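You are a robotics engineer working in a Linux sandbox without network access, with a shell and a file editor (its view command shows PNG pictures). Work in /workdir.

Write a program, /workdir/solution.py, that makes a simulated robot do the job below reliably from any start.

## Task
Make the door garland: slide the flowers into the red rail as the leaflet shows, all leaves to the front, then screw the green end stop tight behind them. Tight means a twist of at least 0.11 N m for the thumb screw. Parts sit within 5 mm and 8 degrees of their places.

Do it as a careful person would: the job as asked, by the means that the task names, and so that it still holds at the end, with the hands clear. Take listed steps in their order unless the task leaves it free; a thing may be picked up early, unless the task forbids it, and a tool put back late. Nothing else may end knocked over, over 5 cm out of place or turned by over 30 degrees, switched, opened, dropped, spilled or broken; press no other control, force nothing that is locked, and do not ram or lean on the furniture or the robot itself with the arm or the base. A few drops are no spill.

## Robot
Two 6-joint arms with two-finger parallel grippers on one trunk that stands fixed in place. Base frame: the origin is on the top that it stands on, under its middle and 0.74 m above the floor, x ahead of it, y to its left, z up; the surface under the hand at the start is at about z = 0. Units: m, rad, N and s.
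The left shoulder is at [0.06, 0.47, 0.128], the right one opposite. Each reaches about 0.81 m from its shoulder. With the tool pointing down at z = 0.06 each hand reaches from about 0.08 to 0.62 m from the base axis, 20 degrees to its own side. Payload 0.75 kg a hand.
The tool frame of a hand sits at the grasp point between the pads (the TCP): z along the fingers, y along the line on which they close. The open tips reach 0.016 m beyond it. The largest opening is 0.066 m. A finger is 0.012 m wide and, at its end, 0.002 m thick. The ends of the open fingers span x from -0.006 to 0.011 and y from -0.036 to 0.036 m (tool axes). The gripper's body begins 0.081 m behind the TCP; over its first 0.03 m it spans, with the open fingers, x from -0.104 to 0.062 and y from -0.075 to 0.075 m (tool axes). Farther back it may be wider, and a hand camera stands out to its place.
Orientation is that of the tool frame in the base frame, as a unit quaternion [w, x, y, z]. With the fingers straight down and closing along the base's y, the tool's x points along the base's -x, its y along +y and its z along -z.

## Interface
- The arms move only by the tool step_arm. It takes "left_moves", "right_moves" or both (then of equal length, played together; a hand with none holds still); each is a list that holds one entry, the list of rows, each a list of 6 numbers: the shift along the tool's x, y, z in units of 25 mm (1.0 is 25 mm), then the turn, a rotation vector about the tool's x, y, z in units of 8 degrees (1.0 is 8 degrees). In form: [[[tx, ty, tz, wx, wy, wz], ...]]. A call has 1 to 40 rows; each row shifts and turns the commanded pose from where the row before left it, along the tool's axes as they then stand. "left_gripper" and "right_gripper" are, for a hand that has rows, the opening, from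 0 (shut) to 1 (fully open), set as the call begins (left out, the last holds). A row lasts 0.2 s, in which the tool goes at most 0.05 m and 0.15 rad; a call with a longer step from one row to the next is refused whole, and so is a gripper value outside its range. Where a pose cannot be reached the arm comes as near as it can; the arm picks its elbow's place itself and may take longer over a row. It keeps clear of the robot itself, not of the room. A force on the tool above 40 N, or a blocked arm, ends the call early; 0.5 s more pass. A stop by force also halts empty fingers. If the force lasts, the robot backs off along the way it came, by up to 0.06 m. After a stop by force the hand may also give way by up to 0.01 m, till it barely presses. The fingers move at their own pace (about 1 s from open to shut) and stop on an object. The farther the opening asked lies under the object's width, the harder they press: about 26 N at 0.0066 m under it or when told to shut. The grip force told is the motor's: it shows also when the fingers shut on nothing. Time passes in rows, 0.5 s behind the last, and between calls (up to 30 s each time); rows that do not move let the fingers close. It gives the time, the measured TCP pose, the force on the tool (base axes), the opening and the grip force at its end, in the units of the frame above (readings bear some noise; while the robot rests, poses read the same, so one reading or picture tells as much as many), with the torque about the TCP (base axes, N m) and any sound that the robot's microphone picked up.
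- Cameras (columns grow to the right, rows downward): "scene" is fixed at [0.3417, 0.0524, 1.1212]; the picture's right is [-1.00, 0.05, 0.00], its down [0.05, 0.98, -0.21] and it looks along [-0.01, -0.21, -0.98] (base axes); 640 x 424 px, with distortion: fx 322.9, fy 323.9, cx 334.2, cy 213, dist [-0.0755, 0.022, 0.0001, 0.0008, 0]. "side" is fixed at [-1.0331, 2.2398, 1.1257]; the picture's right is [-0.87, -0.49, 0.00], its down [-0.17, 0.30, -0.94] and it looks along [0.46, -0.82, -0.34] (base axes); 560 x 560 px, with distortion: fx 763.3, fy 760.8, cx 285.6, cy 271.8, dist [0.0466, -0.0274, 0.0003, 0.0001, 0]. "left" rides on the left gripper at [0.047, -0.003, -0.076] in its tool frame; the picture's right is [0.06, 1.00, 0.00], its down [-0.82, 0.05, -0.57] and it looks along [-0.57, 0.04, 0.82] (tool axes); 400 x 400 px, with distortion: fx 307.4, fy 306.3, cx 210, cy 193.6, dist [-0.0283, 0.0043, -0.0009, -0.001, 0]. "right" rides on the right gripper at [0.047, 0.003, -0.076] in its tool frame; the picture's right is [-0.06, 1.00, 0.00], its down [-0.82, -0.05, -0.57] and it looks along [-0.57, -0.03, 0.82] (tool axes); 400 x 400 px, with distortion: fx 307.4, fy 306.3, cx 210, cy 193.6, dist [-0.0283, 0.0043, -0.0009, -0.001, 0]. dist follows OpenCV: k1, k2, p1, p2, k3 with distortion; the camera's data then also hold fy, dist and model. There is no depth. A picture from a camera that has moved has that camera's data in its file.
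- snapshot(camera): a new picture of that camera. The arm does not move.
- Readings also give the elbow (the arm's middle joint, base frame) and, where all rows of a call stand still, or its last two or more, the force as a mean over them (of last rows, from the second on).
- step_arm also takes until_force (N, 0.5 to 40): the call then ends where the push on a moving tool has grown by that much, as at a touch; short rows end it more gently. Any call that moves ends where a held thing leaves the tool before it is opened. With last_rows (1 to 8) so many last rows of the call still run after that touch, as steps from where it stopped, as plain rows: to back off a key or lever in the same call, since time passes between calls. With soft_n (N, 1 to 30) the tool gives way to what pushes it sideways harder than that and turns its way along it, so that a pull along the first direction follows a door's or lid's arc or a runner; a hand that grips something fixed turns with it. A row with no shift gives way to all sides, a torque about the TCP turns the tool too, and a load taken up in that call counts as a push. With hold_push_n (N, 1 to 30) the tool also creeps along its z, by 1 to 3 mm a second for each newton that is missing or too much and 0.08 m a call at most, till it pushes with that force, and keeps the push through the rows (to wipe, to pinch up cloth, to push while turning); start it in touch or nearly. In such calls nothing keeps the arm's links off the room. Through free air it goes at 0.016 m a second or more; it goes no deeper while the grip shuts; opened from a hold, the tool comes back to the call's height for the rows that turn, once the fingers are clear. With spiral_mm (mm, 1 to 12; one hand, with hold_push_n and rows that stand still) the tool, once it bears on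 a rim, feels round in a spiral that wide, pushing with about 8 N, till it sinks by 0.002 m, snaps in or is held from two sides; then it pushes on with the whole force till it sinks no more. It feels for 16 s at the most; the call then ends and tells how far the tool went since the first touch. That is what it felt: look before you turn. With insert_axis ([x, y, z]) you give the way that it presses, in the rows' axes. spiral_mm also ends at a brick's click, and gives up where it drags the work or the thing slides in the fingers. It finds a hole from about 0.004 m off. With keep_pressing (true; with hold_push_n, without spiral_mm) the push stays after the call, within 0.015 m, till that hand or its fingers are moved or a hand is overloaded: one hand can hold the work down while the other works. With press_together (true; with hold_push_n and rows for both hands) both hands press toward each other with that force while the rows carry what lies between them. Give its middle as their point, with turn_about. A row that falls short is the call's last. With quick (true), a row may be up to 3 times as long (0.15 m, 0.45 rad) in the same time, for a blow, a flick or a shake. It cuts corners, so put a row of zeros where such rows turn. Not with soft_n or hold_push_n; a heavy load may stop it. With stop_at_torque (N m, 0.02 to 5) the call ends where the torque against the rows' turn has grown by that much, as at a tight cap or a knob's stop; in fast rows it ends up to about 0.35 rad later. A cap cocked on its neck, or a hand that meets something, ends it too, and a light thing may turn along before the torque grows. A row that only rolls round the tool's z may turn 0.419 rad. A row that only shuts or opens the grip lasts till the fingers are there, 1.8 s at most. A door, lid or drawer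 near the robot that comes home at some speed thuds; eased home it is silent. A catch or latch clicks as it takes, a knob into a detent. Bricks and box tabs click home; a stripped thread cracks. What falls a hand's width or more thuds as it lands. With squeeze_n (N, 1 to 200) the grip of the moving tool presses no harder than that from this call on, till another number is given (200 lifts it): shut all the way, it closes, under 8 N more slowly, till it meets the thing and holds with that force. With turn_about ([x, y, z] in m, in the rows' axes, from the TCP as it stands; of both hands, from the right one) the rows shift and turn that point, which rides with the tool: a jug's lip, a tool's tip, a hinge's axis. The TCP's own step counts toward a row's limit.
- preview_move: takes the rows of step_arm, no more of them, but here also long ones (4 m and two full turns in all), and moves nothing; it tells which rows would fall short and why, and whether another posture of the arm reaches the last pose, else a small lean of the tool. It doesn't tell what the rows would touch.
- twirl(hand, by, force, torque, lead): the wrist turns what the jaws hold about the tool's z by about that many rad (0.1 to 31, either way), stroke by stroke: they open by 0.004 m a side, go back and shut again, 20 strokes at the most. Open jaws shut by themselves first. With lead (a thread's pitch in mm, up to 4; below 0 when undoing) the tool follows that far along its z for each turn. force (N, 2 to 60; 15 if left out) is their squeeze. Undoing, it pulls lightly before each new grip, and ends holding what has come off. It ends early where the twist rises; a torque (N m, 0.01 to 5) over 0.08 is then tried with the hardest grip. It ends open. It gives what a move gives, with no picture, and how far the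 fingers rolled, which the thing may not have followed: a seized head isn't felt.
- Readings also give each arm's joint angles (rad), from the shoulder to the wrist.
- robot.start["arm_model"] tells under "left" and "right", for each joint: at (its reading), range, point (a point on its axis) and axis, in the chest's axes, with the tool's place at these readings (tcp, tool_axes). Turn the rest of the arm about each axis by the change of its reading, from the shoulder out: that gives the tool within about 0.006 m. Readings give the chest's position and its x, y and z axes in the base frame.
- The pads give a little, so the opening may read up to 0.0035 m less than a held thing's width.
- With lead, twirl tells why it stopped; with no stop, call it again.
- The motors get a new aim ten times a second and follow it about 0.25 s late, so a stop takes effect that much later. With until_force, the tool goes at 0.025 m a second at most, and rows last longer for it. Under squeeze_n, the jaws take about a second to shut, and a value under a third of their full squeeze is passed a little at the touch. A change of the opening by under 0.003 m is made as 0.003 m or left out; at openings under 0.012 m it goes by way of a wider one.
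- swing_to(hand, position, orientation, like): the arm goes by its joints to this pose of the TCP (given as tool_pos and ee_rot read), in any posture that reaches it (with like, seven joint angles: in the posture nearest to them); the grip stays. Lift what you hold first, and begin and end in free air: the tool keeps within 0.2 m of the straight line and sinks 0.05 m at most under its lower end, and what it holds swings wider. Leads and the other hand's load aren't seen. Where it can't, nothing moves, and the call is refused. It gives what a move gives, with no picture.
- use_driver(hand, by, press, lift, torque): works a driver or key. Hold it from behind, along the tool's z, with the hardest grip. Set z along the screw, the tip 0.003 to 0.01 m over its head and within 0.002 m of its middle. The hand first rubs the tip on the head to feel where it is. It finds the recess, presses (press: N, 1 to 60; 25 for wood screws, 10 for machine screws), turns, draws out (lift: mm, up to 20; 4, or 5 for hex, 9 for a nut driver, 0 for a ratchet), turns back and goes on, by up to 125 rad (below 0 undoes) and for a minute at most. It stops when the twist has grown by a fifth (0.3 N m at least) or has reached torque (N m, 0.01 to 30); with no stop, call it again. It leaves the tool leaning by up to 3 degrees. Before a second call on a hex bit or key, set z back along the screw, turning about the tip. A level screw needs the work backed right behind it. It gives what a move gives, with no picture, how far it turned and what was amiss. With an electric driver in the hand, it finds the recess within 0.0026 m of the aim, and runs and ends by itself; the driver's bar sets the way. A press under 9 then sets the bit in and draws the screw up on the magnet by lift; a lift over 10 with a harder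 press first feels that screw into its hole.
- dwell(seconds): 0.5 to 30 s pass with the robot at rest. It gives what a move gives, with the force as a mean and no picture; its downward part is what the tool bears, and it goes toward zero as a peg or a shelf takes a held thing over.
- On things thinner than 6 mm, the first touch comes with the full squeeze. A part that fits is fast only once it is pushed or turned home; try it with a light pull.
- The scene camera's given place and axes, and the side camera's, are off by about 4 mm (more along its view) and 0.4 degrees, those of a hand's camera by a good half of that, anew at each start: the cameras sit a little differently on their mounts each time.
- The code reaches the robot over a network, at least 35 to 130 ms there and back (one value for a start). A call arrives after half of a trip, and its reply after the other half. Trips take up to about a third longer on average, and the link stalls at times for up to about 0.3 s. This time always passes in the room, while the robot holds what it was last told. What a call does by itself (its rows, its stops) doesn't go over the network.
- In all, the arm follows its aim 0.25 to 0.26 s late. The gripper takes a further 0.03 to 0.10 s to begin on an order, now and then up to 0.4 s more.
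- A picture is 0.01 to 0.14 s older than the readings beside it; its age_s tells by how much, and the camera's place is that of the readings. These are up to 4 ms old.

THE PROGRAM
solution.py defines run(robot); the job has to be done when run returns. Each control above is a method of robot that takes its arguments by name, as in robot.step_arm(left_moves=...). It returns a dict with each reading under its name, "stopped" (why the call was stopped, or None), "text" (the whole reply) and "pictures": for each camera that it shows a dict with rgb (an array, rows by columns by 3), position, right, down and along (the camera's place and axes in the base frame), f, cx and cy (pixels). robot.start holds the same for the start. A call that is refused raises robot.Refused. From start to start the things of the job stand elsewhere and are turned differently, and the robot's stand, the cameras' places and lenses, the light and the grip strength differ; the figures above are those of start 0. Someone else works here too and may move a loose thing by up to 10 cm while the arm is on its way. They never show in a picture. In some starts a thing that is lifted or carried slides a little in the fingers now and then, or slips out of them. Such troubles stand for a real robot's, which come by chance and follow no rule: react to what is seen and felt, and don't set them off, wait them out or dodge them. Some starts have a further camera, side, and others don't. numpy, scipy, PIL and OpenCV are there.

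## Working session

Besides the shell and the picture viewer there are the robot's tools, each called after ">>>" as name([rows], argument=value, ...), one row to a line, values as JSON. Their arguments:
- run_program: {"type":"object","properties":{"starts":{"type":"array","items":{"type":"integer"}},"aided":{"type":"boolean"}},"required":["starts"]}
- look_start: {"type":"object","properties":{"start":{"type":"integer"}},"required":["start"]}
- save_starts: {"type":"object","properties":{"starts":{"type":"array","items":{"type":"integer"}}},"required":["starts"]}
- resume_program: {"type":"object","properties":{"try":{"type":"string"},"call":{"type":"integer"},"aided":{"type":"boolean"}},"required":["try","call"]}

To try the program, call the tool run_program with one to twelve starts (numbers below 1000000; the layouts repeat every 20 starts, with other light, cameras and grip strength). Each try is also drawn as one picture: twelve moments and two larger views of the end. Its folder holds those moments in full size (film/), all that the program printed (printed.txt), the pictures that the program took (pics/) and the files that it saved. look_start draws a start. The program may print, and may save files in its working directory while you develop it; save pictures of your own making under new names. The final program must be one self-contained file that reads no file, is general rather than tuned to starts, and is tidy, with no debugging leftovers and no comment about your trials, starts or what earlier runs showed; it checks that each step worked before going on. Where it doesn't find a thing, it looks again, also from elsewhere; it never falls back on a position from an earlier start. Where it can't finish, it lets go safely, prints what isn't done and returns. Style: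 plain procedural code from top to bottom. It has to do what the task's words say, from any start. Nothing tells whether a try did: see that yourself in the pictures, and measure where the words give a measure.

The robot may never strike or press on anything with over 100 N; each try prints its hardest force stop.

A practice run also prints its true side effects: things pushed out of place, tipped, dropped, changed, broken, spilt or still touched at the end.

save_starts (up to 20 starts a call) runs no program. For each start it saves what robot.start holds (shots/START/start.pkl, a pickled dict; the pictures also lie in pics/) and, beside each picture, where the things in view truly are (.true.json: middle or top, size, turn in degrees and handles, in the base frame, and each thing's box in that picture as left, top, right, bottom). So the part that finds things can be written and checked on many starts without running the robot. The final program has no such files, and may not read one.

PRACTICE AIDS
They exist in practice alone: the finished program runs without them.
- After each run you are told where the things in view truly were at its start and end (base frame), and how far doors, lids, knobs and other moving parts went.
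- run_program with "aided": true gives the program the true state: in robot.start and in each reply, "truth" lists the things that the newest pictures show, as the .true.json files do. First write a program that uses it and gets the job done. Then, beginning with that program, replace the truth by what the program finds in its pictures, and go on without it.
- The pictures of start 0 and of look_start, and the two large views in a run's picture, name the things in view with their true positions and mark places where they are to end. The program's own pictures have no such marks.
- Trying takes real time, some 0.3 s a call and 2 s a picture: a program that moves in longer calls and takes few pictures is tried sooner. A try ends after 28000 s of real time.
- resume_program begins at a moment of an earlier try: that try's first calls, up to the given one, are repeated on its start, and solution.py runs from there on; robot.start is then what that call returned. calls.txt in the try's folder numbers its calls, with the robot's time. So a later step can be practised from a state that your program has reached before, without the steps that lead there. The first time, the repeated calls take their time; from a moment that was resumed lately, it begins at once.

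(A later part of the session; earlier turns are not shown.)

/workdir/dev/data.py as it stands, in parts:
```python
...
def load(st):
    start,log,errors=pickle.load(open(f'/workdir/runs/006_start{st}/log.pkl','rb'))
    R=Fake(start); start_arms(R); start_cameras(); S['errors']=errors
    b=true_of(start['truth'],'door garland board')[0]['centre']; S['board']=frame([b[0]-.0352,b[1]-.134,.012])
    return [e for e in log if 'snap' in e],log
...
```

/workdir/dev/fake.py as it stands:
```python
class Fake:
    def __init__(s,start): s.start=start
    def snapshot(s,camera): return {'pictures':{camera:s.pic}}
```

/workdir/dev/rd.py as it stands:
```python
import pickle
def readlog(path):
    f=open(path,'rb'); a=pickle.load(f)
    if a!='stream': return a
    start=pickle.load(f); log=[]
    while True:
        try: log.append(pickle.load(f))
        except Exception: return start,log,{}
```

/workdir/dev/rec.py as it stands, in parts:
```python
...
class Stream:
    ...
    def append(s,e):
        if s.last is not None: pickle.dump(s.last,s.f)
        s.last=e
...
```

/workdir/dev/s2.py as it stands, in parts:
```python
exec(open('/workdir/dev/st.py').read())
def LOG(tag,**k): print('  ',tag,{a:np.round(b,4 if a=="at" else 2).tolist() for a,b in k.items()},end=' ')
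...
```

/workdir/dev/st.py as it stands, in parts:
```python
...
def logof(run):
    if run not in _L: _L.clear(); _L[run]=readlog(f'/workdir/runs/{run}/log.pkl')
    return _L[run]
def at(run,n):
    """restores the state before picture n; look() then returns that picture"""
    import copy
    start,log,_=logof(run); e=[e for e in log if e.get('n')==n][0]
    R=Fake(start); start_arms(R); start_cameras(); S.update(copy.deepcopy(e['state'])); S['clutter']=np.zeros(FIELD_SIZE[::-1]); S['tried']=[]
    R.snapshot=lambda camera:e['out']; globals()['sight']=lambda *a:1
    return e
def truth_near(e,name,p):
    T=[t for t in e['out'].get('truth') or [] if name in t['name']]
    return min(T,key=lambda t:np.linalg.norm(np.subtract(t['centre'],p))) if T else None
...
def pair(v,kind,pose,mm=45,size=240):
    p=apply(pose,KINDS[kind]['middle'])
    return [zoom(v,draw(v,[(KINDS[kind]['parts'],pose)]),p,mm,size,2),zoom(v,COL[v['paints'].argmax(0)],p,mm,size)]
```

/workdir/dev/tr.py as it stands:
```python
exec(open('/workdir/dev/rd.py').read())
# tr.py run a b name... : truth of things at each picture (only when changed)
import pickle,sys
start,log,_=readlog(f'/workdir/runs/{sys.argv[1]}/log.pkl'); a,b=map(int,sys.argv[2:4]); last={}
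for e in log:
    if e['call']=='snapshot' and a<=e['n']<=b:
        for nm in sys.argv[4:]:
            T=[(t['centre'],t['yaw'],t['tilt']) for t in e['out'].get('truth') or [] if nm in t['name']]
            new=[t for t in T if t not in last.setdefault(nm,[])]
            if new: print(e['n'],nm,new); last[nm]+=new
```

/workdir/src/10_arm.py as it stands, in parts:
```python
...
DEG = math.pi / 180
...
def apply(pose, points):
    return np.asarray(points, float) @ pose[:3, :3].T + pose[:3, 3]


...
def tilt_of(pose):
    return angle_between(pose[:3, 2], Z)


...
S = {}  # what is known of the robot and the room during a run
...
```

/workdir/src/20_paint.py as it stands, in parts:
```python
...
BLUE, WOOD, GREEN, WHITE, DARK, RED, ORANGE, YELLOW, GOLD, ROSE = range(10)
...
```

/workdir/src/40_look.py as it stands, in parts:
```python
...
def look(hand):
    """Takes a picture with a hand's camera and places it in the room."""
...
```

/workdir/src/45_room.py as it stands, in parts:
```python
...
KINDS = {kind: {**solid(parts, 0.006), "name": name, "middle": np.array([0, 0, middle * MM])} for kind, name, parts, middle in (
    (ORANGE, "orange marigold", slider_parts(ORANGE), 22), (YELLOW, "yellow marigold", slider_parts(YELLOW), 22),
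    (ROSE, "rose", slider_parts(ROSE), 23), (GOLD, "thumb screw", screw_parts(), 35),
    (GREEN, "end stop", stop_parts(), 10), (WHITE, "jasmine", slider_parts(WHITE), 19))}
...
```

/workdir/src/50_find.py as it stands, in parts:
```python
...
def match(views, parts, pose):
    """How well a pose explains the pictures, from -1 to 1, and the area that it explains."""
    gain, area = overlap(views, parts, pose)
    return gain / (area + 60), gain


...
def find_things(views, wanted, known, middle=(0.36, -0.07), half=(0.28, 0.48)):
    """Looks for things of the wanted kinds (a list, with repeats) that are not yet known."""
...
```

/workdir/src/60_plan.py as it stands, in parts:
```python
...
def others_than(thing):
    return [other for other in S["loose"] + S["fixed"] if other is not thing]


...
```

>>> run_program(starts=[2,3,7,9,10,11,12,13], aided=true)

```text
start 2: the program ran to its end; ended at 1395 s after 823 calls; force stops 0; side effects: none; picture: runs/016_start2/film.png
truly, at the start (base frame, m): marigold slider middle [0.414, -0.278, 0.029], turned 129.0 degrees; jasmine slider middle [0.428, 0.286, 0.028], turned 37.0 degrees; marigold slider middle [0.436, 0.002, 0.029], turned 25.0 degrees; jasmine slider middle [0.271, -0.382, 0.014], turned 139.0 degrees; rose slider middle [0.575, 0.252, 0.017], turned 104.0 degrees; jasmine slider middle [0.39, 0.118, 0.028], turned 173.0 degrees; marigold slider middle [0.252, -0.133, 0.029], turned -165.0 degrees; jasmine slider middle [0.365, 0.242, 0.028], turned -9.0 degrees; marigold slider middle [0.414, -0.163, 0.029], turned 35.0 degrees; end stop middle [0.263, -0.298, 0.02], turned -82.0 degrees; thumb screw middle [0.318, -0.28, 0.025], turned 164.0 degrees; garland rail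 middle [0.324, 0.012, 0.019], turned -90.0 degrees; door garland board middle [0.353, -0.028, 0.017], turned -90.0 degrees; door garland leaflet middle [0.611, -0.053, 0.133], turned -90.0 degrees; silk kerchief middle [0.362, 0.459, 0.026], its own corners [[0.254, 0.44, 0.064], [0.275, 0.555, 0.0], [0.502, 0.421, 0.001], [0.413, 0.335, 0.036]], 27% lying open
truly, at the end (base frame, m): marigold slider middle [0.285, 0.183, 0.035], turned -90.0 degrees; jasmine slider middle [0.318, -0.006, 0.034], turned 90.0 degrees; marigold slider middle [0.285, -0.043, 0.035], turned -90.0 degrees; jasmine slider middle [0.318, -0.081, 0.034], turned 90.0 degrees; rose slider middle [0.285, 0.032, 0.035], turned -90.0 degrees; jasmine slider middle [0.317, 0.145, 0.034], turned 90.0 degrees; marigold slider middle [0.285, 0.108, 0.035], turned -90.0 degrees; jasmine slider middle [0.318, 0.07, 0.034], turned 90.0 degrees; marigold slider middle [0.285, -0.118, 0.035], turned -90.0 degrees; end stop middle [0.318, -0.16, 0.025], turned -90.0 degrees; thumb screw middle [0.318, -0.161, 0.039], turned 67.0 degrees; silk kerchief middle [0.362, 0.459, 0.026], its own corners [[0.254, 0.44, 0.064], [0.275, 0.555, 0.0], [0.502, 0.421, 0.001], [0.413, 0.335, 0.036]], 27% lying open; red tape gun middle [0.361, 0.663, 0.029], turned 2.0 degrees; garland rail middle [0.324, 0.013, 0.019], turned -90.0 degrees; door garland board middle [0.353, -0.026, 0.017], turned -90.0 degrees
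Looking again, since the right arm was stopped: stopped in row 5 (right hand): the held thing left the tool; the commanded pose is now the measured one
The garland is made and its screw is tight.

start 3: the program ran to its end; ended at 1286 s after 753 calls; force stops 0; side effects: none; picture: runs/016_start3/film.png
truly, at the start (base frame, m): marigold slider middle [0.195, -0.328, 0.017], turned 172.0 degrees; jasmine slider middle [0.348, 0.245, 0.028], turned -114.0 degrees; marigold slider middle [0.539, -0.3, 0.017], turned 45.0 degrees; jasmine slider middle [0.198, -0.189, 0.014], turned 54.0 degrees; rose slider middle [0.422, 0.182, 0.029], turned -90.0 degrees; jasmine slider middle [0.435, 0.264, 0.028], turned 45.0 degrees; marigold slider middle [0.375, -0.417, 0.017], turned -68.0 degrees; jasmine slider middle [0.396, 0.109, 0.028], turned -132.0 degrees; marigold slider middle [0.418, -0.083, 0.029], turned -74.0 degrees; end stop middle [0.263, -0.298, 0.02], turned -82.0 degrees; thumb screw middle [0.309, -0.313, 0.024], turned 176.0 degrees; silk kerchief middle [0.363, 0.459, 0.026], its own corners [[0.255, 0.44, 0.064], [0.275, 0.555, 0.0], [0.503, 0.421, 0.001], [0.413, 0.335, 0.036]], 27% lying open; red tape gun middle [0.362, 0.663, 0.029], turned 2.0 degrees; door garland board middle [0.353, -0.028, 0.017], turned -90.0 degrees; garland rail middle [0.324, 0.012, 0.019], turned -90.0 degrees
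truly, at the end (base frame, m): marigold slider middle [0.285, 0.183, 0.035], turned -90.0 degrees; jasmine slider middle [0.318, 0.071, 0.034], turned -89.0 degrees; marigold slider middle [0.286, -0.043, 0.035], turned -88.0 degrees; jasmine slider middle [0.318, -0.08, 0.034], turned 92.0 degrees; rose slider middle [0.285, 0.033, 0.035], turned -89.0 degrees; jasmine slider middle [0.318, -0.005, 0.034], turned -89.0 degrees; marigold slider middle [0.285, 0.108, 0.035], turned -90.0 degrees; jasmine slider middle [0.318, 0.146, 0.034], turned 90.0 degrees; marigold slider middle [0.286, -0.119, 0.035], turned -88.0 degrees; end stop middle [0.319, -0.16, 0.025], turned 91.0 degrees; thumb screw middle [0.319, -0.161, 0.039], turned 82.0 degrees; silk kerchief middle [0.363, 0.459, 0.026], its own corners [[0.255, 0.44, 0.064], [0.275, 0.555, 0.0], [0.503, 0.421, 0.001], [0.413, 0.335, 0.036]], 27% lying open; garland rail middle [0.325, 0.014, 0.019], turned -90.0 degrees; red tape gun middle [0.362, 0.663, 0.029], turned 2.0 degrees
The garland is made and its screw is tight.

start 7: the program ran to its end; ended at 1213 s after 695 calls; force stops 0; side effects: none; picture: runs/016_start7/film.png
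truly, at the start (base frame, m): marigold slider middle [0.398, -0.125, 0.029], turned -166.0 degrees; jasmine slider middle [0.455, 0.252, 0.028], turned -90.0 degrees; marigold slider middle [0.422, 0.042, 0.029], turned -90.0 degrees; jasmine slider middle [0.421, -0.349, 0.028], turned -80.0 degrees; rose slider middle [0.539, 0.254, 0.017], turned 63.0 degrees; jasmine slider middle [0.406, 0.263, 0.028], turned 69.0 degrees; marigold slider middle [0.256, -0.359, 0.029], turned 87.0 degrees; jasmine slider middle [0.455, 0.112, 0.028], turned -90.0 degrees; marigold slider middle [0.209, -0.126, 0.023], turned 168.0 degrees; end stop middle [0.263, -0.298, 0.02], turned -82.0 degrees; thumb screw middle [0.333, -0.308, 0.04], turned 90.0 degrees; garland rail middle [0.324, 0.012, 0.019], turned -90.0 degrees; door garland board middle [0.353, -0.028, 0.017], turned -90.0 degrees; door garland leaflet middle [0.606, -0.029, 0.133], turned -88.0 degrees; silk kerchief middle [0.363, 0.459, 0.026], its own corners [[0.255, 0.44, 0.064], [0.275, 0.555, 0.0], [0.503, 0.421, 0.001], [0.413, 0.335, 0.036]], 27% lying open
truly, at the end (base frame, m): marigold slider middle [0.286, 0.183, 0.035], turned -90.0 degrees; jasmine slider middle [0.318, -0.081, 0.034], turned -90.0 degrees; marigold slider middle [0.286, -0.043, 0.035], turned -90.0 degrees; jasmine slider middle [0.319, 0.145, 0.034], turned -90.0 degrees; rose slider middle [0.285, 0.032, 0.035], turned -90.0 degrees; jasmine slider middle [0.318, -0.005, 0.034], turned -90.0 degrees; marigold slider middle [0.286, 0.108, 0.035], turned -90.0 degrees; jasmine slider middle [0.319, 0.07, 0.034], turned 90.0 degrees; marigold slider middle [0.286, -0.119, 0.035], turned -89.0 degrees; end stop middle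 [0.318, -0.161, 0.025], turned 90.0 degrees; thumb screw middle [0.318, -0.162, 0.039], turned 82.0 degrees; silk kerchief middle [0.363, 0.459, 0.026], its own corners [[0.255, 0.44, 0.064], [0.275, 0.555, 0.0], [0.503, 0.421, 0.001], [0.413, 0.335, 0.036]], 27% lying open; red tape gun middle [0.362, 0.663, 0.029], turned 2.0 degrees; garland rail middle [0.325, 0.013, 0.019], turned -90.0 degrees; door garland board middle [0.354, -0.027, 0.017], turned -90.0 degrees
The garland is made and its screw is tight.

start 9: the program ran to its end; ended at 1289 s after 759 calls; force stops 0; side effects: none; picture: runs/016_start9/film.png
truly, at the start (base frame, m): marigold slider middle [0.432, -0.167, 0.029], turned 86.0 degrees; jasmine slider middle [0.421, 0.124, 0.028], turned 127.0 degrees; marigold slider middle [0.253, 0.034, 0.029], turned 169.0 degrees; jasmine slider middle [0.262, -0.135, 0.028], turned -23.0 degrees; rose slider middle [0.51, 0.247, 0.018], turned -71.0 degrees; jasmine slider middle [0.395, 0.036, 0.028], turned 150.0 degrees; marigold slider middle [0.37, -0.354, 0.019], turned -167.0 degrees; jasmine slider middle [0.362, 0.269, 0.028], turned -55.0 degrees; marigold slider middle [0.395, -0.055, 0.029], turned 174.0 degrees; end stop middle [0.243, -0.287, 0.02], turned -51.0 degrees; thumb screw middle [0.333, -0.27, 0.025], turned 7.0 degrees; garland rail middle [0.324, 0.012, 0.019], turned -90.0 degrees; door garland board middle [0.353, -0.028, 0.017], turned -90.0 degrees; door garland leaflet middle [0.608, -0.031, 0.133], turned -90.0 degrees; silk kerchief middle [0.363, 0.459, 0.026], its own corners [[0.255, 0.44, 0.064], [0.275, 0.555, 0.0], [0.503, 0.421, 0.001], [0.413, 0.335, 0.036]], 27% lying open
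truly, at the end (base frame, m): marigold slider middle [0.285, 0.182, 0.035], turned -90.0 degrees; jasmine slider middle [0.318, -0.006, 0.034], turned -90.0 degrees; marigold slider middle [0.285, -0.044, 0.035], turned -90.0 degrees; jasmine slider middle [0.317, 0.144, 0.034], turned -90.0 degrees; rose slider middle [0.285, 0.031, 0.035], turned -90.0 degrees; jasmine slider middle [0.317, 0.069, 0.034], turned 90.0 degrees; marigold slider middle [0.285, 0.106, 0.035], turned -90.0 degrees; jasmine slider middle [0.318, -0.082, 0.034], turned -90.0 degrees; marigold slider middle [0.285, -0.119, 0.035], turned -91.0 degrees; end stop middle [0.317, -0.163, 0.025], turned -90.0 degrees; thumb screw middle [0.317, -0.162, 0.039], turned 102.0 degrees; silk kerchief middle [0.363, 0.459, 0.026], its own corners [[0.255, 0.44, 0.064], [0.275, 0.555, 0.0], [0.503, 0.421, 0.001], [0.413, 0.335, 0.036]], 27% lying open; red tape gun middle [0.362, 0.663, 0.029], turned 2.0 degrees; garland rail middle [0.324, 0.012, 0.019], turned -90.0 degrees; door garland board middle [0.353, -0.028, 0.017], turned -90.0 degrees
Looking again, since a thing is no longer where it was
The garland is made and its screw is tight.

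start 10: the program ran to its end; ended at 1188 s after 674 calls; force stops 0; side effects: none; picture: runs/016_start10/film.png
truly, at the start (base frame, m): marigold slider middle [0.199, -0.205, 0.017], turned -8.0 degrees; jasmine slider middle [0.462, 0.259, 0.028], turned -99.0 degrees; marigold slider middle [0.422, 0.042, 0.029], turned -90.0 degrees; jasmine slider middle [0.461, -0.38, 0.016], turned -149.0 degrees; rose slider middle [0.435, 0.163, 0.029], turned -167.0 degrees; jasmine slider middle [0.431, -0.13, 0.028], turned -120.0 degrees; marigold slider middle [0.327, -0.431, 0.017], turned 28.0 degrees; jasmine slider middle [0.523, 0.259, 0.016], turned 97.0 degrees; marigold slider middle [0.245, -0.06, 0.029], turned -35.0 degrees; end stop middle [0.285, -0.286, 0.02], turned -55.0 degrees; thumb screw middle [0.333, -0.308, 0.04], turned 90.0 degrees; garland rail middle [0.324, 0.012, 0.019], turned -90.0 degrees; door garland board middle [0.353, -0.028, 0.017], turned -90.0 degrees; door garland leaflet middle [0.629, 0.001, 0.133], turned -91.0 degrees; silk kerchief middle [0.362, 0.459, 0.026], its own corners [[0.254, 0.44, 0.064], [0.275, 0.555, 0.0], [0.502, 0.421, 0.001], [0.413, 0.335, 0.036]], 27% lying open
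truly, at the end (base frame, m): marigold slider middle [0.287, -0.118, 0.035], turned -90.0 degrees; jasmine slider middle [0.318, -0.005, 0.034], turned -90.0 degrees; marigold slider middle [0.287, -0.043, 0.035], turned -90.0 degrees; jasmine slider middle [0.318, 0.146, 0.034], turned 91.0 degrees; rose slider middle [0.286, 0.033, 0.035], turned -90.0 degrees; jasmine slider middle [0.318, 0.07, 0.034], turned 90.0 degrees; marigold slider middle [0.286, 0.108, 0.035], turned -90.0 degrees; jasmine slider middle [0.319, -0.08, 0.034], turned 90.0 degrees; marigold slider middle [0.286, 0.183, 0.035], turned -90.0 degrees; end stop middle [0.32, -0.16, 0.025], turned -90.0 degrees; thumb screw middle [0.319, -0.161, 0.039], turned 76.0 degrees; silk kerchief middle [0.362, 0.459, 0.026], its own corners [[0.254, 0.44, 0.064], [0.275, 0.555, 0.0], [0.502, 0.421, 0.001], [0.413, 0.335, 0.036]], 27% lying open; garland rail middle [0.325, 0.013, 0.019], turned -90.0 degrees
The garland is made and its screw is tight.

start 11: the program ran to its end; ended at 1280 s after 745 calls; force stops 0; side effects: none; picture: runs/016_start11/film.png
truly, at the start (base frame, m): marigold slider middle [0.53, -0.383, 0.017], turned -16.0 degrees; jasmine slider middle [0.424, 0.254, 0.028], turned -17.0 degrees; marigold slider middle [0.535, 0.257, 0.017], turned 118.0 degrees; jasmine slider middle [0.226, -0.127, 0.028], turned 38.0 degrees; rose slider middle [0.422, 0.182, 0.029], turned -90.0 degrees; jasmine slider middle [0.407, 0.034, 0.028], turned -15.0 degrees; marigold slider middle [0.181, -0.287, 0.017], turned -18.0 degrees; jasmine slider middle [0.378, 0.124, 0.028], turned -76.0 degrees; marigold slider middle [0.422, -0.098, 0.029], turned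 -90.0 degrees; end stop middle [0.245, -0.282, 0.02], turned 85.0 degrees; thumb screw middle [0.351, -0.29, 0.025], turned -79.0 degrees; garland rail middle [0.324, 0.012, 0.019], turned -90.0 degrees; door garland board middle [0.353, -0.028, 0.017], turned -90.0 degrees; door garland leaflet middle [0.62, -0.05, 0.133], turned -90.0 degrees; silk kerchief middle [0.363, 0.459, 0.026], its own corners [[0.255, 0.44, 0.064], [0.275, 0.555, 0.0], [0.503, 0.421, 0.001], [0.413, 0.335, 0.036]], 27% lying open
truly, at the end (base frame, m): marigold slider middle [0.286, 0.182, 0.035], turned -90.0 degrees; jasmine slider middle [0.317, -0.081, 0.034], turned 90.0 degrees; marigold slider middle [0.285, -0.043, 0.035], turned -90.0 degrees; jasmine slider middle [0.318, 0.145, 0.034], turned -90.0 degrees; rose slider middle [0.285, 0.032, 0.035], turned -90.0 degrees; jasmine slider middle [0.319, 0.069, 0.034], turned 90.0 degrees; marigold slider middle [0.286, 0.107, 0.035], turned -90.0 degrees; jasmine slider middle [0.318, -0.006, 0.034], turned -90.0 degrees; marigold slider middle [0.284, -0.119, 0.035], turned -90.0 degrees; end stop middle [0.317, -0.163, 0.025], turned 89.0 degrees; thumb screw middle [0.317, -0.162, 0.039], turned 134.0 degrees; silk kerchief middle [0.363, 0.459, 0.026], its own corners [[0.255, 0.44, 0.064], [0.275, 0.555, 0.0], [0.503, 0.421, 0.001], [0.413, 0.335, 0.036]], 27% lying open; garland rail middle [0.324, 0.012, 0.019], turned -90.0 degrees; red tape gun middle [0.362, 0.663, 0.029], turned 2.0 degrees
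The garland is made and its screw is tight.

start 12: the program ran to its end; ended at 1302 s after 729 calls; force stops 0; side effects: none; picture: runs/016_start12/film.png
truly, at the start (base frame, m): marigold slider middle [0.231, -0.057, 0.029], turned -72.0 degrees; jasmine slider middle [0.367, 0.264, 0.028], turned 143.0 degrees; marigold slider middle [0.422, 0.042, 0.029], turned -90.0 degrees; jasmine slider middle [0.176, -0.292, 0.016], turned 178.0 degrees; rose slider middle [0.418, 0.163, 0.029], turned 75.0 degrees; jasmine slider middle [0.442, -0.013, 0.028], turned 123.0 degrees; marigold slider middle [0.475, -0.419, 0.017], turned 35.0 degrees; jasmine slider middle [0.546, 0.273, 0.016], turned 8.0 degrees; marigold slider middle [0.431, -0.114, 0.029], turned 87.0 degrees; end stop middle [0.263, -0.298, 0.02], turned -82.0 degrees; thumb screw middle [0.323, -0.327, 0.025], turned -19.0 degrees; garland rail middle [0.324, 0.012, 0.019], turned -90.0 degrees; door garland board middle [0.353, -0.028, 0.017], turned -90.0 degrees; door garland leaflet middle [0.627, -0.053, 0.133], turned -90.0 degrees; silk kerchief middle [0.362, 0.459, 0.026], its own corners [[0.254, 0.44, 0.064], [0.275, 0.555, 0.0], [0.502, 0.421, 0.001], [0.413, 0.335, 0.036]], 27% lying open
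truly, at the end (base frame, m): marigold slider middle [0.284, 0.179, 0.035], turned -90.0 degrees; jasmine slider middle [0.317, -0.009, 0.034], turned -90.0 degrees; marigold slider middle [0.284, -0.047, 0.035], turned -90.0 degrees; jasmine slider middle [0.316, 0.141, 0.034], turned 90.0 degrees; rose slider middle [0.284, 0.028, 0.035], turned -90.0 degrees; jasmine slider middle [0.317, 0.066, 0.034], turned 90.0 degrees; marigold slider middle [0.284, 0.104, 0.035], turned -90.0 degrees; jasmine slider middle [0.317, -0.084, 0.034], turned 90.0 degrees; marigold slider middle [0.284, -0.122, 0.035], turned -90.0 degrees; end stop middle [0.317, -0.164, 0.025], turned 90.0 degrees; thumb screw middle [0.317, -0.165, 0.039], turned 99.0 degrees; silk kerchief middle [0.362, 0.459, 0.026], its own corners [[0.254, 0.44, 0.064], [0.275, 0.555, 0.0], [0.502, 0.421, 0.001], [0.413, 0.335, 0.036]], 27% lying open; garland rail middle [0.323, 0.009, 0.019], turned -90.0 degrees; red tape gun middle [0.361, 0.663, 0.029], turned 2.0 degrees
Looking again, since the jasmine is not where it was
The garland is made and its screw is tight.

start 13: the program ran to its end; ended at 1161 s after 693 calls; force stops 0; side effects: none; picture: runs/016_start13/film.png
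truly, at the start (base frame, m): marigold slider middle [0.422, -0.168, 0.029], turned -90.0 degrees; jasmine slider middle [0.391, 0.27, 0.028], turned -164.0 degrees; marigold slider middle [0.415, -0.086, 0.029], turned 104.0 degrees; jasmine slider middle [0.376, -0.255, 0.028], turned -146.0 degrees; rose slider middle [0.422, 0.182, 0.029], turned -90.0 degrees; jasmine slider middle [0.243, -0.205, 0.028], turned 131.0 degrees; marigold slider middle [0.434, -0.392, 0.017], turned -88.0 degrees; jasmine slider middle [0.458, 0.035, 0.028], turned 73.0 degrees; marigold slider middle [0.541, -0.311, 0.017], turned 16.0 degrees; end stop middle [0.252, -0.306, 0.02], turned -115.0 degrees; thumb screw middle [0.333, -0.308, 0.04], turned 90.0 degrees; garland rail middle [0.324, 0.012, 0.019], turned -90.0 degrees; door garland board middle [0.353, -0.028, 0.017], turned -90.0 degrees; door garland leaflet middle [0.613, -0.029, 0.133], turned -92.0 degrees
truly, at the end (base frame, m): marigold slider middle [0.285, 0.182, 0.035], turned -90.0 degrees; jasmine slider middle [0.319, -0.081, 0.034], turned -90.0 degrees; marigold slider middle [0.285, -0.043, 0.035], turned -90.0 degrees; jasmine slider middle [0.318, 0.069, 0.034], turned 90.0 degrees; rose slider middle [0.285, 0.032, 0.035], turned -90.0 degrees; jasmine slider middle [0.318, 0.145, 0.034], turned 90.0 degrees; marigold slider middle [0.285, 0.107, 0.035], turned -90.0 degrees; jasmine slider middle [0.318, -0.006, 0.034], turned -90.0 degrees; marigold slider middle [0.286, -0.119, 0.035], turned -90.0 degrees; end stop middle [0.318, -0.162, 0.025], turned 90.0 degrees; thumb screw middle [0.318, -0.162, 0.039], turned 87.0 degrees; silk kerchief middle [0.363, 0.459, 0.026], its own corners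 [[0.255, 0.44, 0.064], [0.275, 0.555, 0.0], [0.503, 0.421, 0.001], [0.413, 0.335, 0.036]], 27% lying open; garland rail middle [0.324, 0.012, 0.019], turned -90.0 degrees; red tape gun middle [0.362, 0.663, 0.029], turned 2.0 degrees; door garland board middle [0.353, -0.028, 0.017], turned -90.0 degrees
The garland is made and its screw is tight.
```

```bash
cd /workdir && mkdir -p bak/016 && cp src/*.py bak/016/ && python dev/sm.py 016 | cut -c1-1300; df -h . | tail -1
```

```text
016_start10 674 31:rO 69:RAIL0.46[0,0,0] 70:rW 110:rY 158:rW 210:lR> 235:rR 282:lW> 308:rW 355:rYb25 404:lWb10> 431:rW 480:rO 513:RAIL0.32[0,0,0] 514:rG 543:rSb-30 stop0.87y2 566:touch[-1.1,-1.9,-5.3]
016_start11 745 31:rW> 54:rO 105:RAIL0.48[0,0,0] 106:rW 144:rY 189:rWb25 241:lR> 266:rR 315:rWb-30> 341:rW 387:lYb5> 414:rY 460:lW> 484:rW 526:rO 565:RAIL0.38[0,0,0] 566:rG 591:rSt90b90> 609:rSt91b-55 618:RAIL0.00[0,0,0] 623:RAIL0.00[0,0,0] stop0.86y-1 630:touch[-0.8,-1.2,-5.1] 642:RAIL0.00[0,0,0]
016_start12 729 31:rO 81:rW 130:rY 181:rWb-20 236:lR> 264:rR 309:RAIL0.49[0,0,0] 310:lW> 330:rW 371:rYb25 417:lWt179b125> 448:!!the jasmine is not where it was 478:rWt105b70> 504:board4.8 504:rW 525:board5.0 544:rO 577:RAIL0.38[0,0,0] 578:rG 600:rSt91b-50 613:RAIL0.00[0,0,0] stop0.82y-3 621:touch[0.2,0.5,-3.8] 628:RAIL0.33[0,0,0] 629:board4.0
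016_start13 693 31:rW> 51:rO 60:rO 104:rW 149:rY 186:rW 234:lR> 259:rR 307:RAIL0.46[0,0,0] 308:rWb25 358:rail q0.79 f0.33 g382 361:rY 401:RAIL0.47[0,0,0] 412:RAIL0.49[1,0,0] 413:lW> 436:rW 489:rOb25 525:RAIL0.33[0,0,0] 526:rG 552:rSb-30 568:RAIL0.41[0,0,0] stop0.81y-2 578:touch[1.1,0.7,-3.8] 586:RAIL0.43[0,0,0]
016_start2 823 31:rY> 53:rO 92:RAIL0.43[0,0,0] 93:lW> 116:rW 161:rail q0.51 f0.50 g228 162:rY 213:lW> 232:rW 283:lR> 308:rRb-5 352:lW> 378:rW 422:rYb20 465:rWt79b65> 491:rWt75b55> 517:rW 565:rO 601:RAIL0.39[1,0,0] 602:rG 631:rSt91b90> 655:rSt90b-50 668:!!the right arm was stopped: stopped in row 5 ( 699:rSt82b-45 710:RAIL0.00[0,0,0] stop0.83y-2 717:touch[0.2,-0.1,-3.2] 725:RAIL0.00[0,0,0]
016_start3 753 31:rOb10 75:RAIL0.41[0,0,0] 76:rWb30> 96:rW 141:rY 183:lW> 211:rW 262:lR> 279:load0.86[-4,-1,4,6,2,-1] 291:rR 343:lW> 369:rW 422:rYb15 470:rWt72b35> 483:load0.63[0,0,0,0,-1,-1] 492:rW 531:rOb5 569:RAIL0.34[0,0,0] 570:rG 596:rSt89b90> 621:rSt89b-50 634:RAIL0.00[0,0,0] stop0.80y-1 649:touch[0.1,-0.3,-3.8]
016_start7 695 31:rO 77:rW 118:rY 159:lWb5> 186:rW 230:lRb15> 252:rR 299:lW> 329:rW 380:rYb25 426:lWb5> 446:rW 500:rOt15b5 536:RAIL0.34[0,0,0] 537:rG 562:rSb-30 stop0.88y-2 588:touch[-0.8,-0.6,-5.5]
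016_start9 759 31:rY> 59:rW> 80:rO 82:!!a thing is no longer where it was 113:rO 153:RAIL0.46[0,0,0] 154:rW 194:rY 239:rWb20 287:lRb10> 314:rR 359:lW> 387:rW 429:rY 476:lW> 502:rW 551:rO 591:RAIL0.40[0,0,0] 592:rG 616:rSt90b-50 627:RAIL0.00[0,0,0] 632:RAIL0.40[0,0,0] stop0.81y-1 637:touch[-0.6,-0.3,-4.1] 647:RAIL0.00[0,0,0]
/dev/vda        252G  5.4G   76G   7% /
```

```bash
cd /workdir && python dev/lv.py 016_start2 text 655 672 | cut -c1-200; python dev/tr.py 016_start2 650 712 screw;  python dev/lv.py 016_start12 text 417 450 | cut -c1-130; python dev/tr.py 016_start12 400 729 board rail; python dev/lv.py 016_start12 pics 419 420 421 431 432 433 434 435 436 437 438 439 440 441 442 443 444 445 446 447 448 480 481 490 491 492 493 494 495 496 497 498 499 500 501 502 503
```

```text
655 snap scene
   # board {'far': 0.0007, 'found': 0.9005}
   # take {'hand': 'right', 'kind': 8, 'at': [0.219, -0.238, 0.025], 'tilt': 90, 'b': -50, 'w': 0.0244, 'to': [0.301, -0.158, 0.018]}
656 step r 11 gripper=1.0 [0.3137, -0.2619, 0.0676] 0.066 0.1 [2.5, 0.1, 5.2]  
657 snap right
658 step r 3 gripper=0.673 [0.2962, -0.2575, 0.0454] 0.045 0.0 [12.7, 5.2, -4.8]  
659 step r 2 [0.2934, -0.2569, 0.0451] 0.045 0.1 [12.9, 5.8, -6.0]  
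   # settle {'calls': 1, 'miss': [-1.0, 0.5, -2.1, -0.3, -0.3, 0.2]}
660 step r 3 [0.286, -0.2557, 0.0363] 0.045 0.1 [2.6, -0.7, 5.6]  
661 step r 2 [0.2849, -0.2529, 0.033] 0.045 0.0 [1.9, -1.1, 4.2]  
662 step r 2 [0.2841, -0.2543, 0.0335] 0.045 0.0 [-0.3, 0.4, 2.4]  
663 step r 2 [0.2846, -0.2547, 0.0333] 0.045 0.0 [1.4, 0.9, 4.7]  
664 step r 2 [0.2854, -0.2542, 0.0319] 0.045 0.0 [3.6, 1.4, 4.3]  
665 step r 2 [0.2828, -0.2551, 0.0347] 0.045 0.0 [0.8, 0.1, -9.2]  
   # settle {'calls': 5, 'miss': [2.3, 1.0, -0.9, 0.4, -0.8, -0.2]}
666 step r 8 gripper=0.0 ueeze_n=20 [0.2833, -0.2551, 0.0356] 0.0239 18.2 [5.4, 2.1, -1.3]  
667 step r 4 [0.2845, -0.2544, 0.0558] 0.0239 18.7 [0.8, 0.5, -8.9]  
668 step r 27 [0.2877, -0.2466, 0.102] 0.0 14.8 [-3.0, -1.0, -0.1] stopped in row 5 (right hand): the held thing left the tool; the commanded pose is now the measured one 
   # SETBACK {'why': 'the right arm was stopped: stopped in row 5 (right hand): the held thing left the tool; the commanded pose is now the measured one'}
669 step r 3 gripper=0.182 [0.2877, -0.2466, 0.102] 0.0121 0.1 [-3.1, -2.1, 0.3]  
670 step r 5 [0.3032, -0.2478, 0.1251] 0.0121 0.0 [-9.1, -3.3, -3.8]  
671 step r 16 [0.2138, -0.364, 0.2651] 0.0121 0.0 [3.2, 1.8, -7.0]  
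672 step l 8 gripper=1.0 [0.1913, 0.276, 0.253] 0.066 0.1 [-5.5, 8.4, -7.1]  
650 screw [([0.259, -0.247, 0.025], 75.0, 90)]
673 screw [([0.255, -0.247, 0.021], 119.0, 73)]
710 screw [([0.316, -0.16, 0.078], 91.0, 1)]
417 snap scene
   # board {'far': 0.0005, 'found': 0.8434}
   # take {'hand': 'left', 'kind': 3, 'at': [0.557, 0.285, 0.032], 'tilt': 179, 'b': 125, 'w': 0.02, 'to': [0.164, 0.03, 0.019]}
418 step r 18 [0.1908, -0.3722, 0.2611] 0.066 0.0 [0.2, 2.5, -7.7]  
419 step l 20 gripper=1.0 [0.5, 0.2625, 0.0633] 0.0655 0.1 [1.4, -1.7, 4.3]  
420 snap left
421 step l 3 gripper=0.606 [0.5221, 0.2642, 0.0462] 0.0499 0.1 [-9.4, 6.5, 4.5]  
422 step l 2 [0.5231, 0.2651, 0.0476] 0.0408 0.0 [-9.1, 5.5, 3.5]  
423 step l 2 [0.5233, 0.2642, 0.0474] 0.0408 0.1 [-11.9, 6.5, 3.2]  
   # settle {'calls': 2, 'miss': [2.1, 0.4, -2.4, -0.1, 0.1, -0.1]}
424 step l 3 [0.5316, 0.2657, 0.0392] 0.0408 0.1 [-10.5, 6.5, 4.3]  
425 step l 2 [0.5354, 0.2659, 0.0382] 0.0408 0.0 [-11.0, 7.1, 3.8]  
   # settle {'calls': 1, 'miss': [-0.3, 0.0, -0.2, -0.6, 0.2, -0.0]}
426 step l 8 gripper=0.0 ueeze_n=3 [0.5366, 0.2668, 0.0379] 0.0197 2.5 [-7.4, 4.8, 3.8]  
427 step l 4 [0.5366, 0.2672, 0.0576] 0.0197 2.5 [-1.2, 0.5, -7.9]  
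428 step l 40 [0.2327, 0.0779, 0.104] 0.0197 2.0 [-2.0, 10.7, -0.1]  
429 step l 14 [0.1407, 0.0219, 0.051] 0.0197 2.5 [-0.4, -3.0, 5.9]  
430 snap left
   # load {'q': 0.7469, 'change': [-0.9, 0.2, -0.2, 0.6, -0.5, -1.4]}
431 step l 2 [0.1431, 0.0214, 0.0442] 0.0197 2.3 [-1.6, -1.5, 5.7]  
432 step l 2 [0.1426, 0.0224, 0.0386] 0.0197 2.0 [-0.1, 2.9, 4.9]  
433 step l 2 [0.1419, 0.0201, 0.0393] 0.0197 2.4 [-1.6, 2.9, 3.1]  
434 step l 2 [0.1405, 0.021, 0.0383] 0.0197 2.8 [-0.5, 2.5, 1.3]  
   # settle {'calls': 3, 'miss': [1.0, 0.1, 2.0, -0.2, -1.2, -0.3]}
435 step l 2 [0.1414, 0.0189, 0.0328] 0.0197 2.3 [0.0, -2.0, 4.9]  
436 step l 2 [0.1402, 0.0216, 0.0279] 0.0197 2.5 [0.0, 0.8, 2.7]  
437 step l 2 [0.1405, 0.021, 0.0286] 0.0197 2.5 [0.9, -0.1, 3.5]  
   # settle {'calls': 2, 'miss': [0.5, 0.1, -0.6, -0.5, 0.3, -0.3]}
438 step l 4 gripper=0.606 [0.1403, 0.0213, 0.0283] 0.0398 0.1 [0.3, 1.2, 3.0]  
439 step l 4 [0.1312, 0.0325, 0.0494] 0.0398 0.0 [1.7, -13.2, -6.7]  
440 step l 3 gripper=1.0 [0.124, 0.0429, 0.0652] 0.0658 0.1 [0.5, -13.4, -5.4]  
441 snap left
442 step l 40 gripper=1.0 [0.2297, 0.1597, 0.1213] 0.0658 0.1 [-5.5, 9.8, -1.9]  
443 step l 7 [0.1517, 0.0416, 0.0997] 0.0658 0.1 [-1.6, 10.9, -0.7]  
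444 snap left
445 step l 18 [0.1421, 0.0031, 0.1057] 0.0658 0.1 [-2.3, 17.2, -4.0]  
446 snap left
447 step l 27 [0.1783, 0.0119, 0.1094] 0.0658 0.0 [0.7, -4.7, -5.0]  
448 snap left
   # SETBACK {'why': 'the jasmine is not where it was'}
449 step l 3 gripper=1.0 [0.1783, 0.0119, 0.1094] 0.0658 0.0 [0.8, -4.8, -5.6]  
450 step l 5 [0.1784, 0.0122, 0.1339] 0.0658 0.1 [-0.4, 0.3, -8.1]  
406 board [([0.353, -0.027, 0.017], -90.0, 0)]
406 rail [([0.325, 0.013, 0.019], -90.0, 0)]
524 rail [([0.324, 0.013, 0.019], -90.0, 0)]
628 board [([0.353, -0.026, 0.017], -90.0, 0)]
628 rail [([0.325, 0.014, 0.019], -90.0, 0)]
[420, 441, 444, 446, 448, 480, 490, 497, 499, 501, 503]
```

View /workdir/v/m.png

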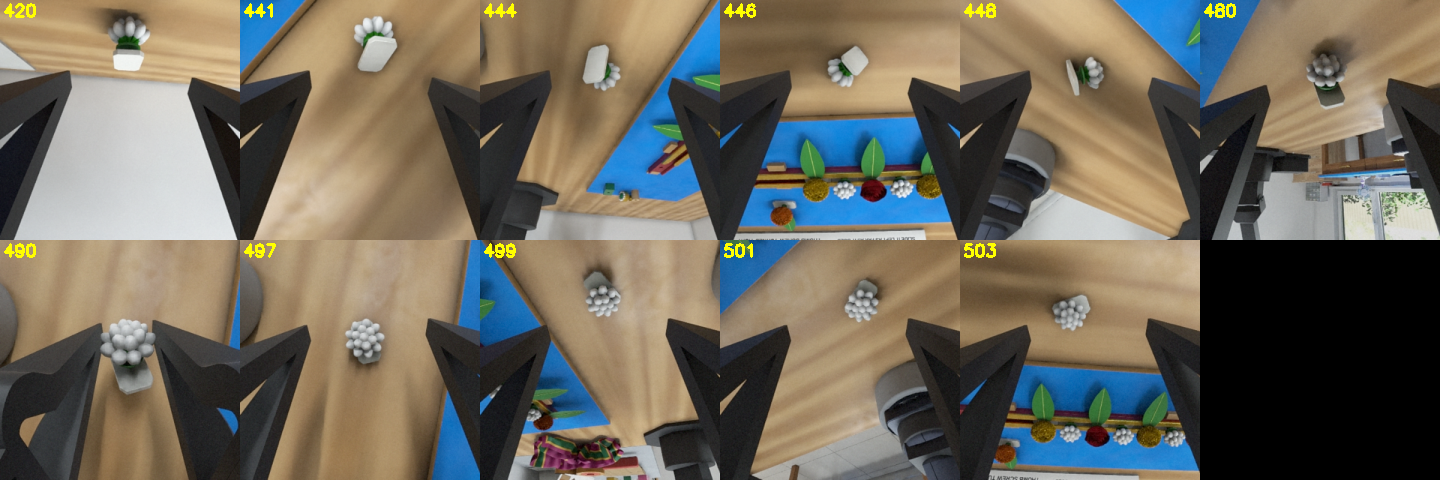

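```bash
cd /workdir && cat > dev/f5.py <<'E'
exec(open('/workdir/dev/st.py').read())
def LOG(*a,**k): pass
run=sys.argv[1]; kind=int(sys.argv[2]); V=[]
for n in map(int,sys.argv[3:]): e=at(run,n); V.append(look(e['kw']['camera']))
thing=[t for t in S['loose'] if t['kind']==kind][-1]; mid=apply(thing['pose'],KINDS[kind]['middle']); print(mid,tilt_of(thing['pose'])/DEG,[ (t['centre'],t['tilt']) for t in e['out']['truth'] if np.linalg.norm(np.subtract(t['centre'],mid))<.06])
_j=judged; ims=[]
def judged(views,kind,pose,others=()):
    t=_j(views,kind,pose,others); print('  cand',apply(t['pose'],KINDS[kind]['middle']),round(tilt_of(t['pose'])/DEG),round(t['quality'],2),round(t['gain']),match(views,KINDS[kind]['parts'],t['pose'])[0])
    ims.append(np.hstack([i for v in V for i in pair(v,kind,t['pose'],35,200)])); return t
r=find_things(V,[kind],others_than(thing),mid[:2],(.045,.045)); print(len(r))
if ims: cv2.imwrite('/workdir/v/m.png',np.vstack(ims[:4]))
E
python dev/f5.py 016_start12 3 444 446 448
```

```text
[0.174 0.016 0.021] 87.685602638021 [([0.161, 0.004, 0.016], 104)]
  cand [0.17  0.015 0.021] 2 0.53 1790 0.5349420561864503
  cand [0.168 0.016 0.023] 7 0.54 1807 0.5382920652633959
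1
```

View /workdir/v/m.png

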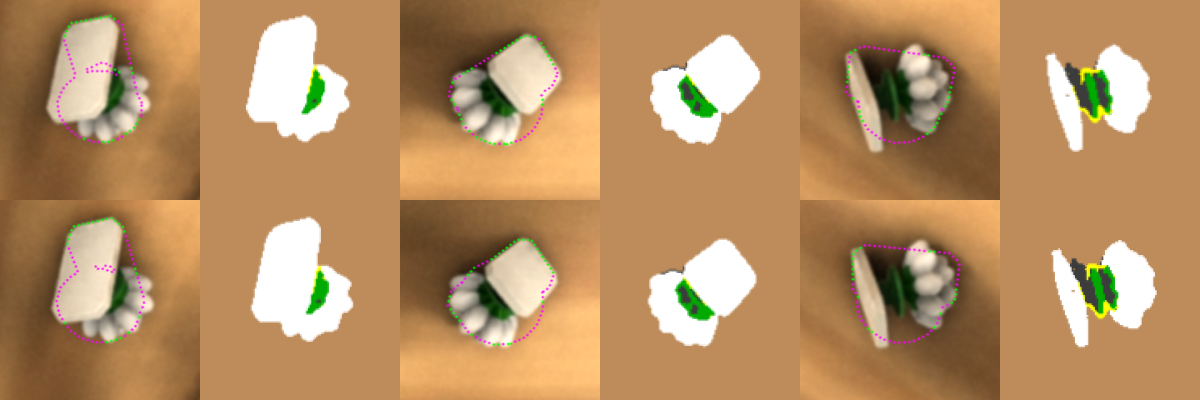

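```bash
cd /workdir && cat > dev/b0.py <<'E'
# collects close-look triples and surveys (raw entries) into dev/cases.pkl
exec(open('/workdir/dev/st.py').read())
cases=[]
for d in sorted(glob.glob('/workdir/runs/01[346-9]_start*')+glob.glob('/workdir/runs/02*_start*')):
    if not os.path.exists(d+'/log.pkl'): continue
    run=os.path.basename(d); start,log,_=logof(run); C=[e for e in log if e['call']!='note']; cur=[]
    prev=None
    for i,e in enumerate(C):
        if e['call']!='snapshot' or e['kw']['camera']=='scene' or not e['state']: continue
        st=e['state']; p=e['out']['pictures'][e['kw']['camera']]
        if st['held'] or not st['loose']: cur=[]; continue
        far=C[i-1]['rows'] and sum(c['rows'] or 0 for c in C[i-2:i] if c['call']=='step_arm')>=14
        if cur and far and e['n']-cur[-1]['n']<=3 and all(c['call']!='snapshot' for c in C[cur[-1]['i']+1:i]): cur.append(dict(e,i=i))
        else: cur=[dict(e,i=i)]
        if len(cur)==4: cases.append((run,[c['n'] for c in cur[1:]])); cur=[]
print(len(cases),cases); pickle.dump(cases,open('/workdir/dev/cases.pkl','wb'))
E
python dev/b0.py
cat > dev/b1.py <<'E'
exec(open('/workdir/dev/st.py').read())
import time
def LOG(*a,**k): pass
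NAME={WHITE:'jasmine',GREEN:'stop',GOLD:'screw',ROSE:'rose',ORANGE:'marigold',YELLOW:'marigold'}
for run,ns in pickle.load(open('/workdir/dev/cases.pkl','rb')):
    V=[]
    for n in ns: e=at(run,n); V.append(look(e['kw']['camera']))
    aim=np.mean([apply(v['tool'],[-.02,0,.085]) for v in V],0)
    thing=min(S['loose'],key=lambda t:np.linalg.norm(apply(t['pose'],KINDS[t['kind']]['middle'])[:2]-aim[:2])); kind=thing['kind']; mid=apply(thing['pose'],KINDS[kind]['middle'])
    T=truth_near(e,NAME[kind],mid); t0=time.time(); r=find_things(V,[kind],others_than(thing),mid[:2],(.045,.045))
    print(run[:3],run[9:],ns[0],NAME[kind],'true',T and T['tilt'],'->',[(round(tilt_of(t['pose'])/DEG),round(float(t['quality']),2)) for t in r],round(time.time()-t0,1),'BAD' if not r or (T and abs(tilt_of(r[0]['pose'])/DEG-T['tilt'])>10) else '')
E
python dev/b1.py
```

```text
14 [('013_start39', [421, 423, 425]), ('014_start1', [511, 513, 515]), ('014_start1', [521, 523, 525]), ('014_start1', [530, 532, 534]), ('014_start1', [565, 567, 569]), ('014_start4', [444, 446, 448]), ('014_start4', [645, 647, 649]), ('014_start5', [145, 147, 149]), ('016_start12', [444, 446, 448]), ('016_start12', [499, 501, 503]), ('016_start13', [55, 57, 59]), ('016_start2', [486, 488, 490]), ('016_start2', [512, 514, 516]), ('016_start2', [650, 652, 654])]
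013 39 421 marigold true 16 -> [(16, 0.92)] 0.2 
014 1 511 marigold true 137 -> [(136, 0.93)] 1.2 
014 1 521 marigold true 137 -> [(136, 0.93)] 1.2 
014 1 530 marigold true 137 -> [(136, 0.91)] 1.2 
014 1 565 marigold true 0 -> [(0, 0.94)] 0.2 
014 4 444 jasmine true 88 -> [(89, 0.74)] 0.6 
014 4 645 screw true 18 -> [(18, 0.8)] 0.4 
014 5 145 marigold true 21 -> [(21, 0.92)] 0.2 
016 12 444 jasmine true 104 -> [(2, 0.53)] 0.6 BAD
016 12 499 jasmine true 0 -> [(0, 0.84)] 0.2 
016 13 55 marigold true 0 -> [(0, 0.53)] 1.4 
016 2 486 jasmine true 75 -> [(75, 0.7)] 0.6 
016 2 512 jasmine true 0 -> [(2, 0.83)] 0.2 
016 2 650 screw true 90 -> [(90, 0.81)] 0.2 
```

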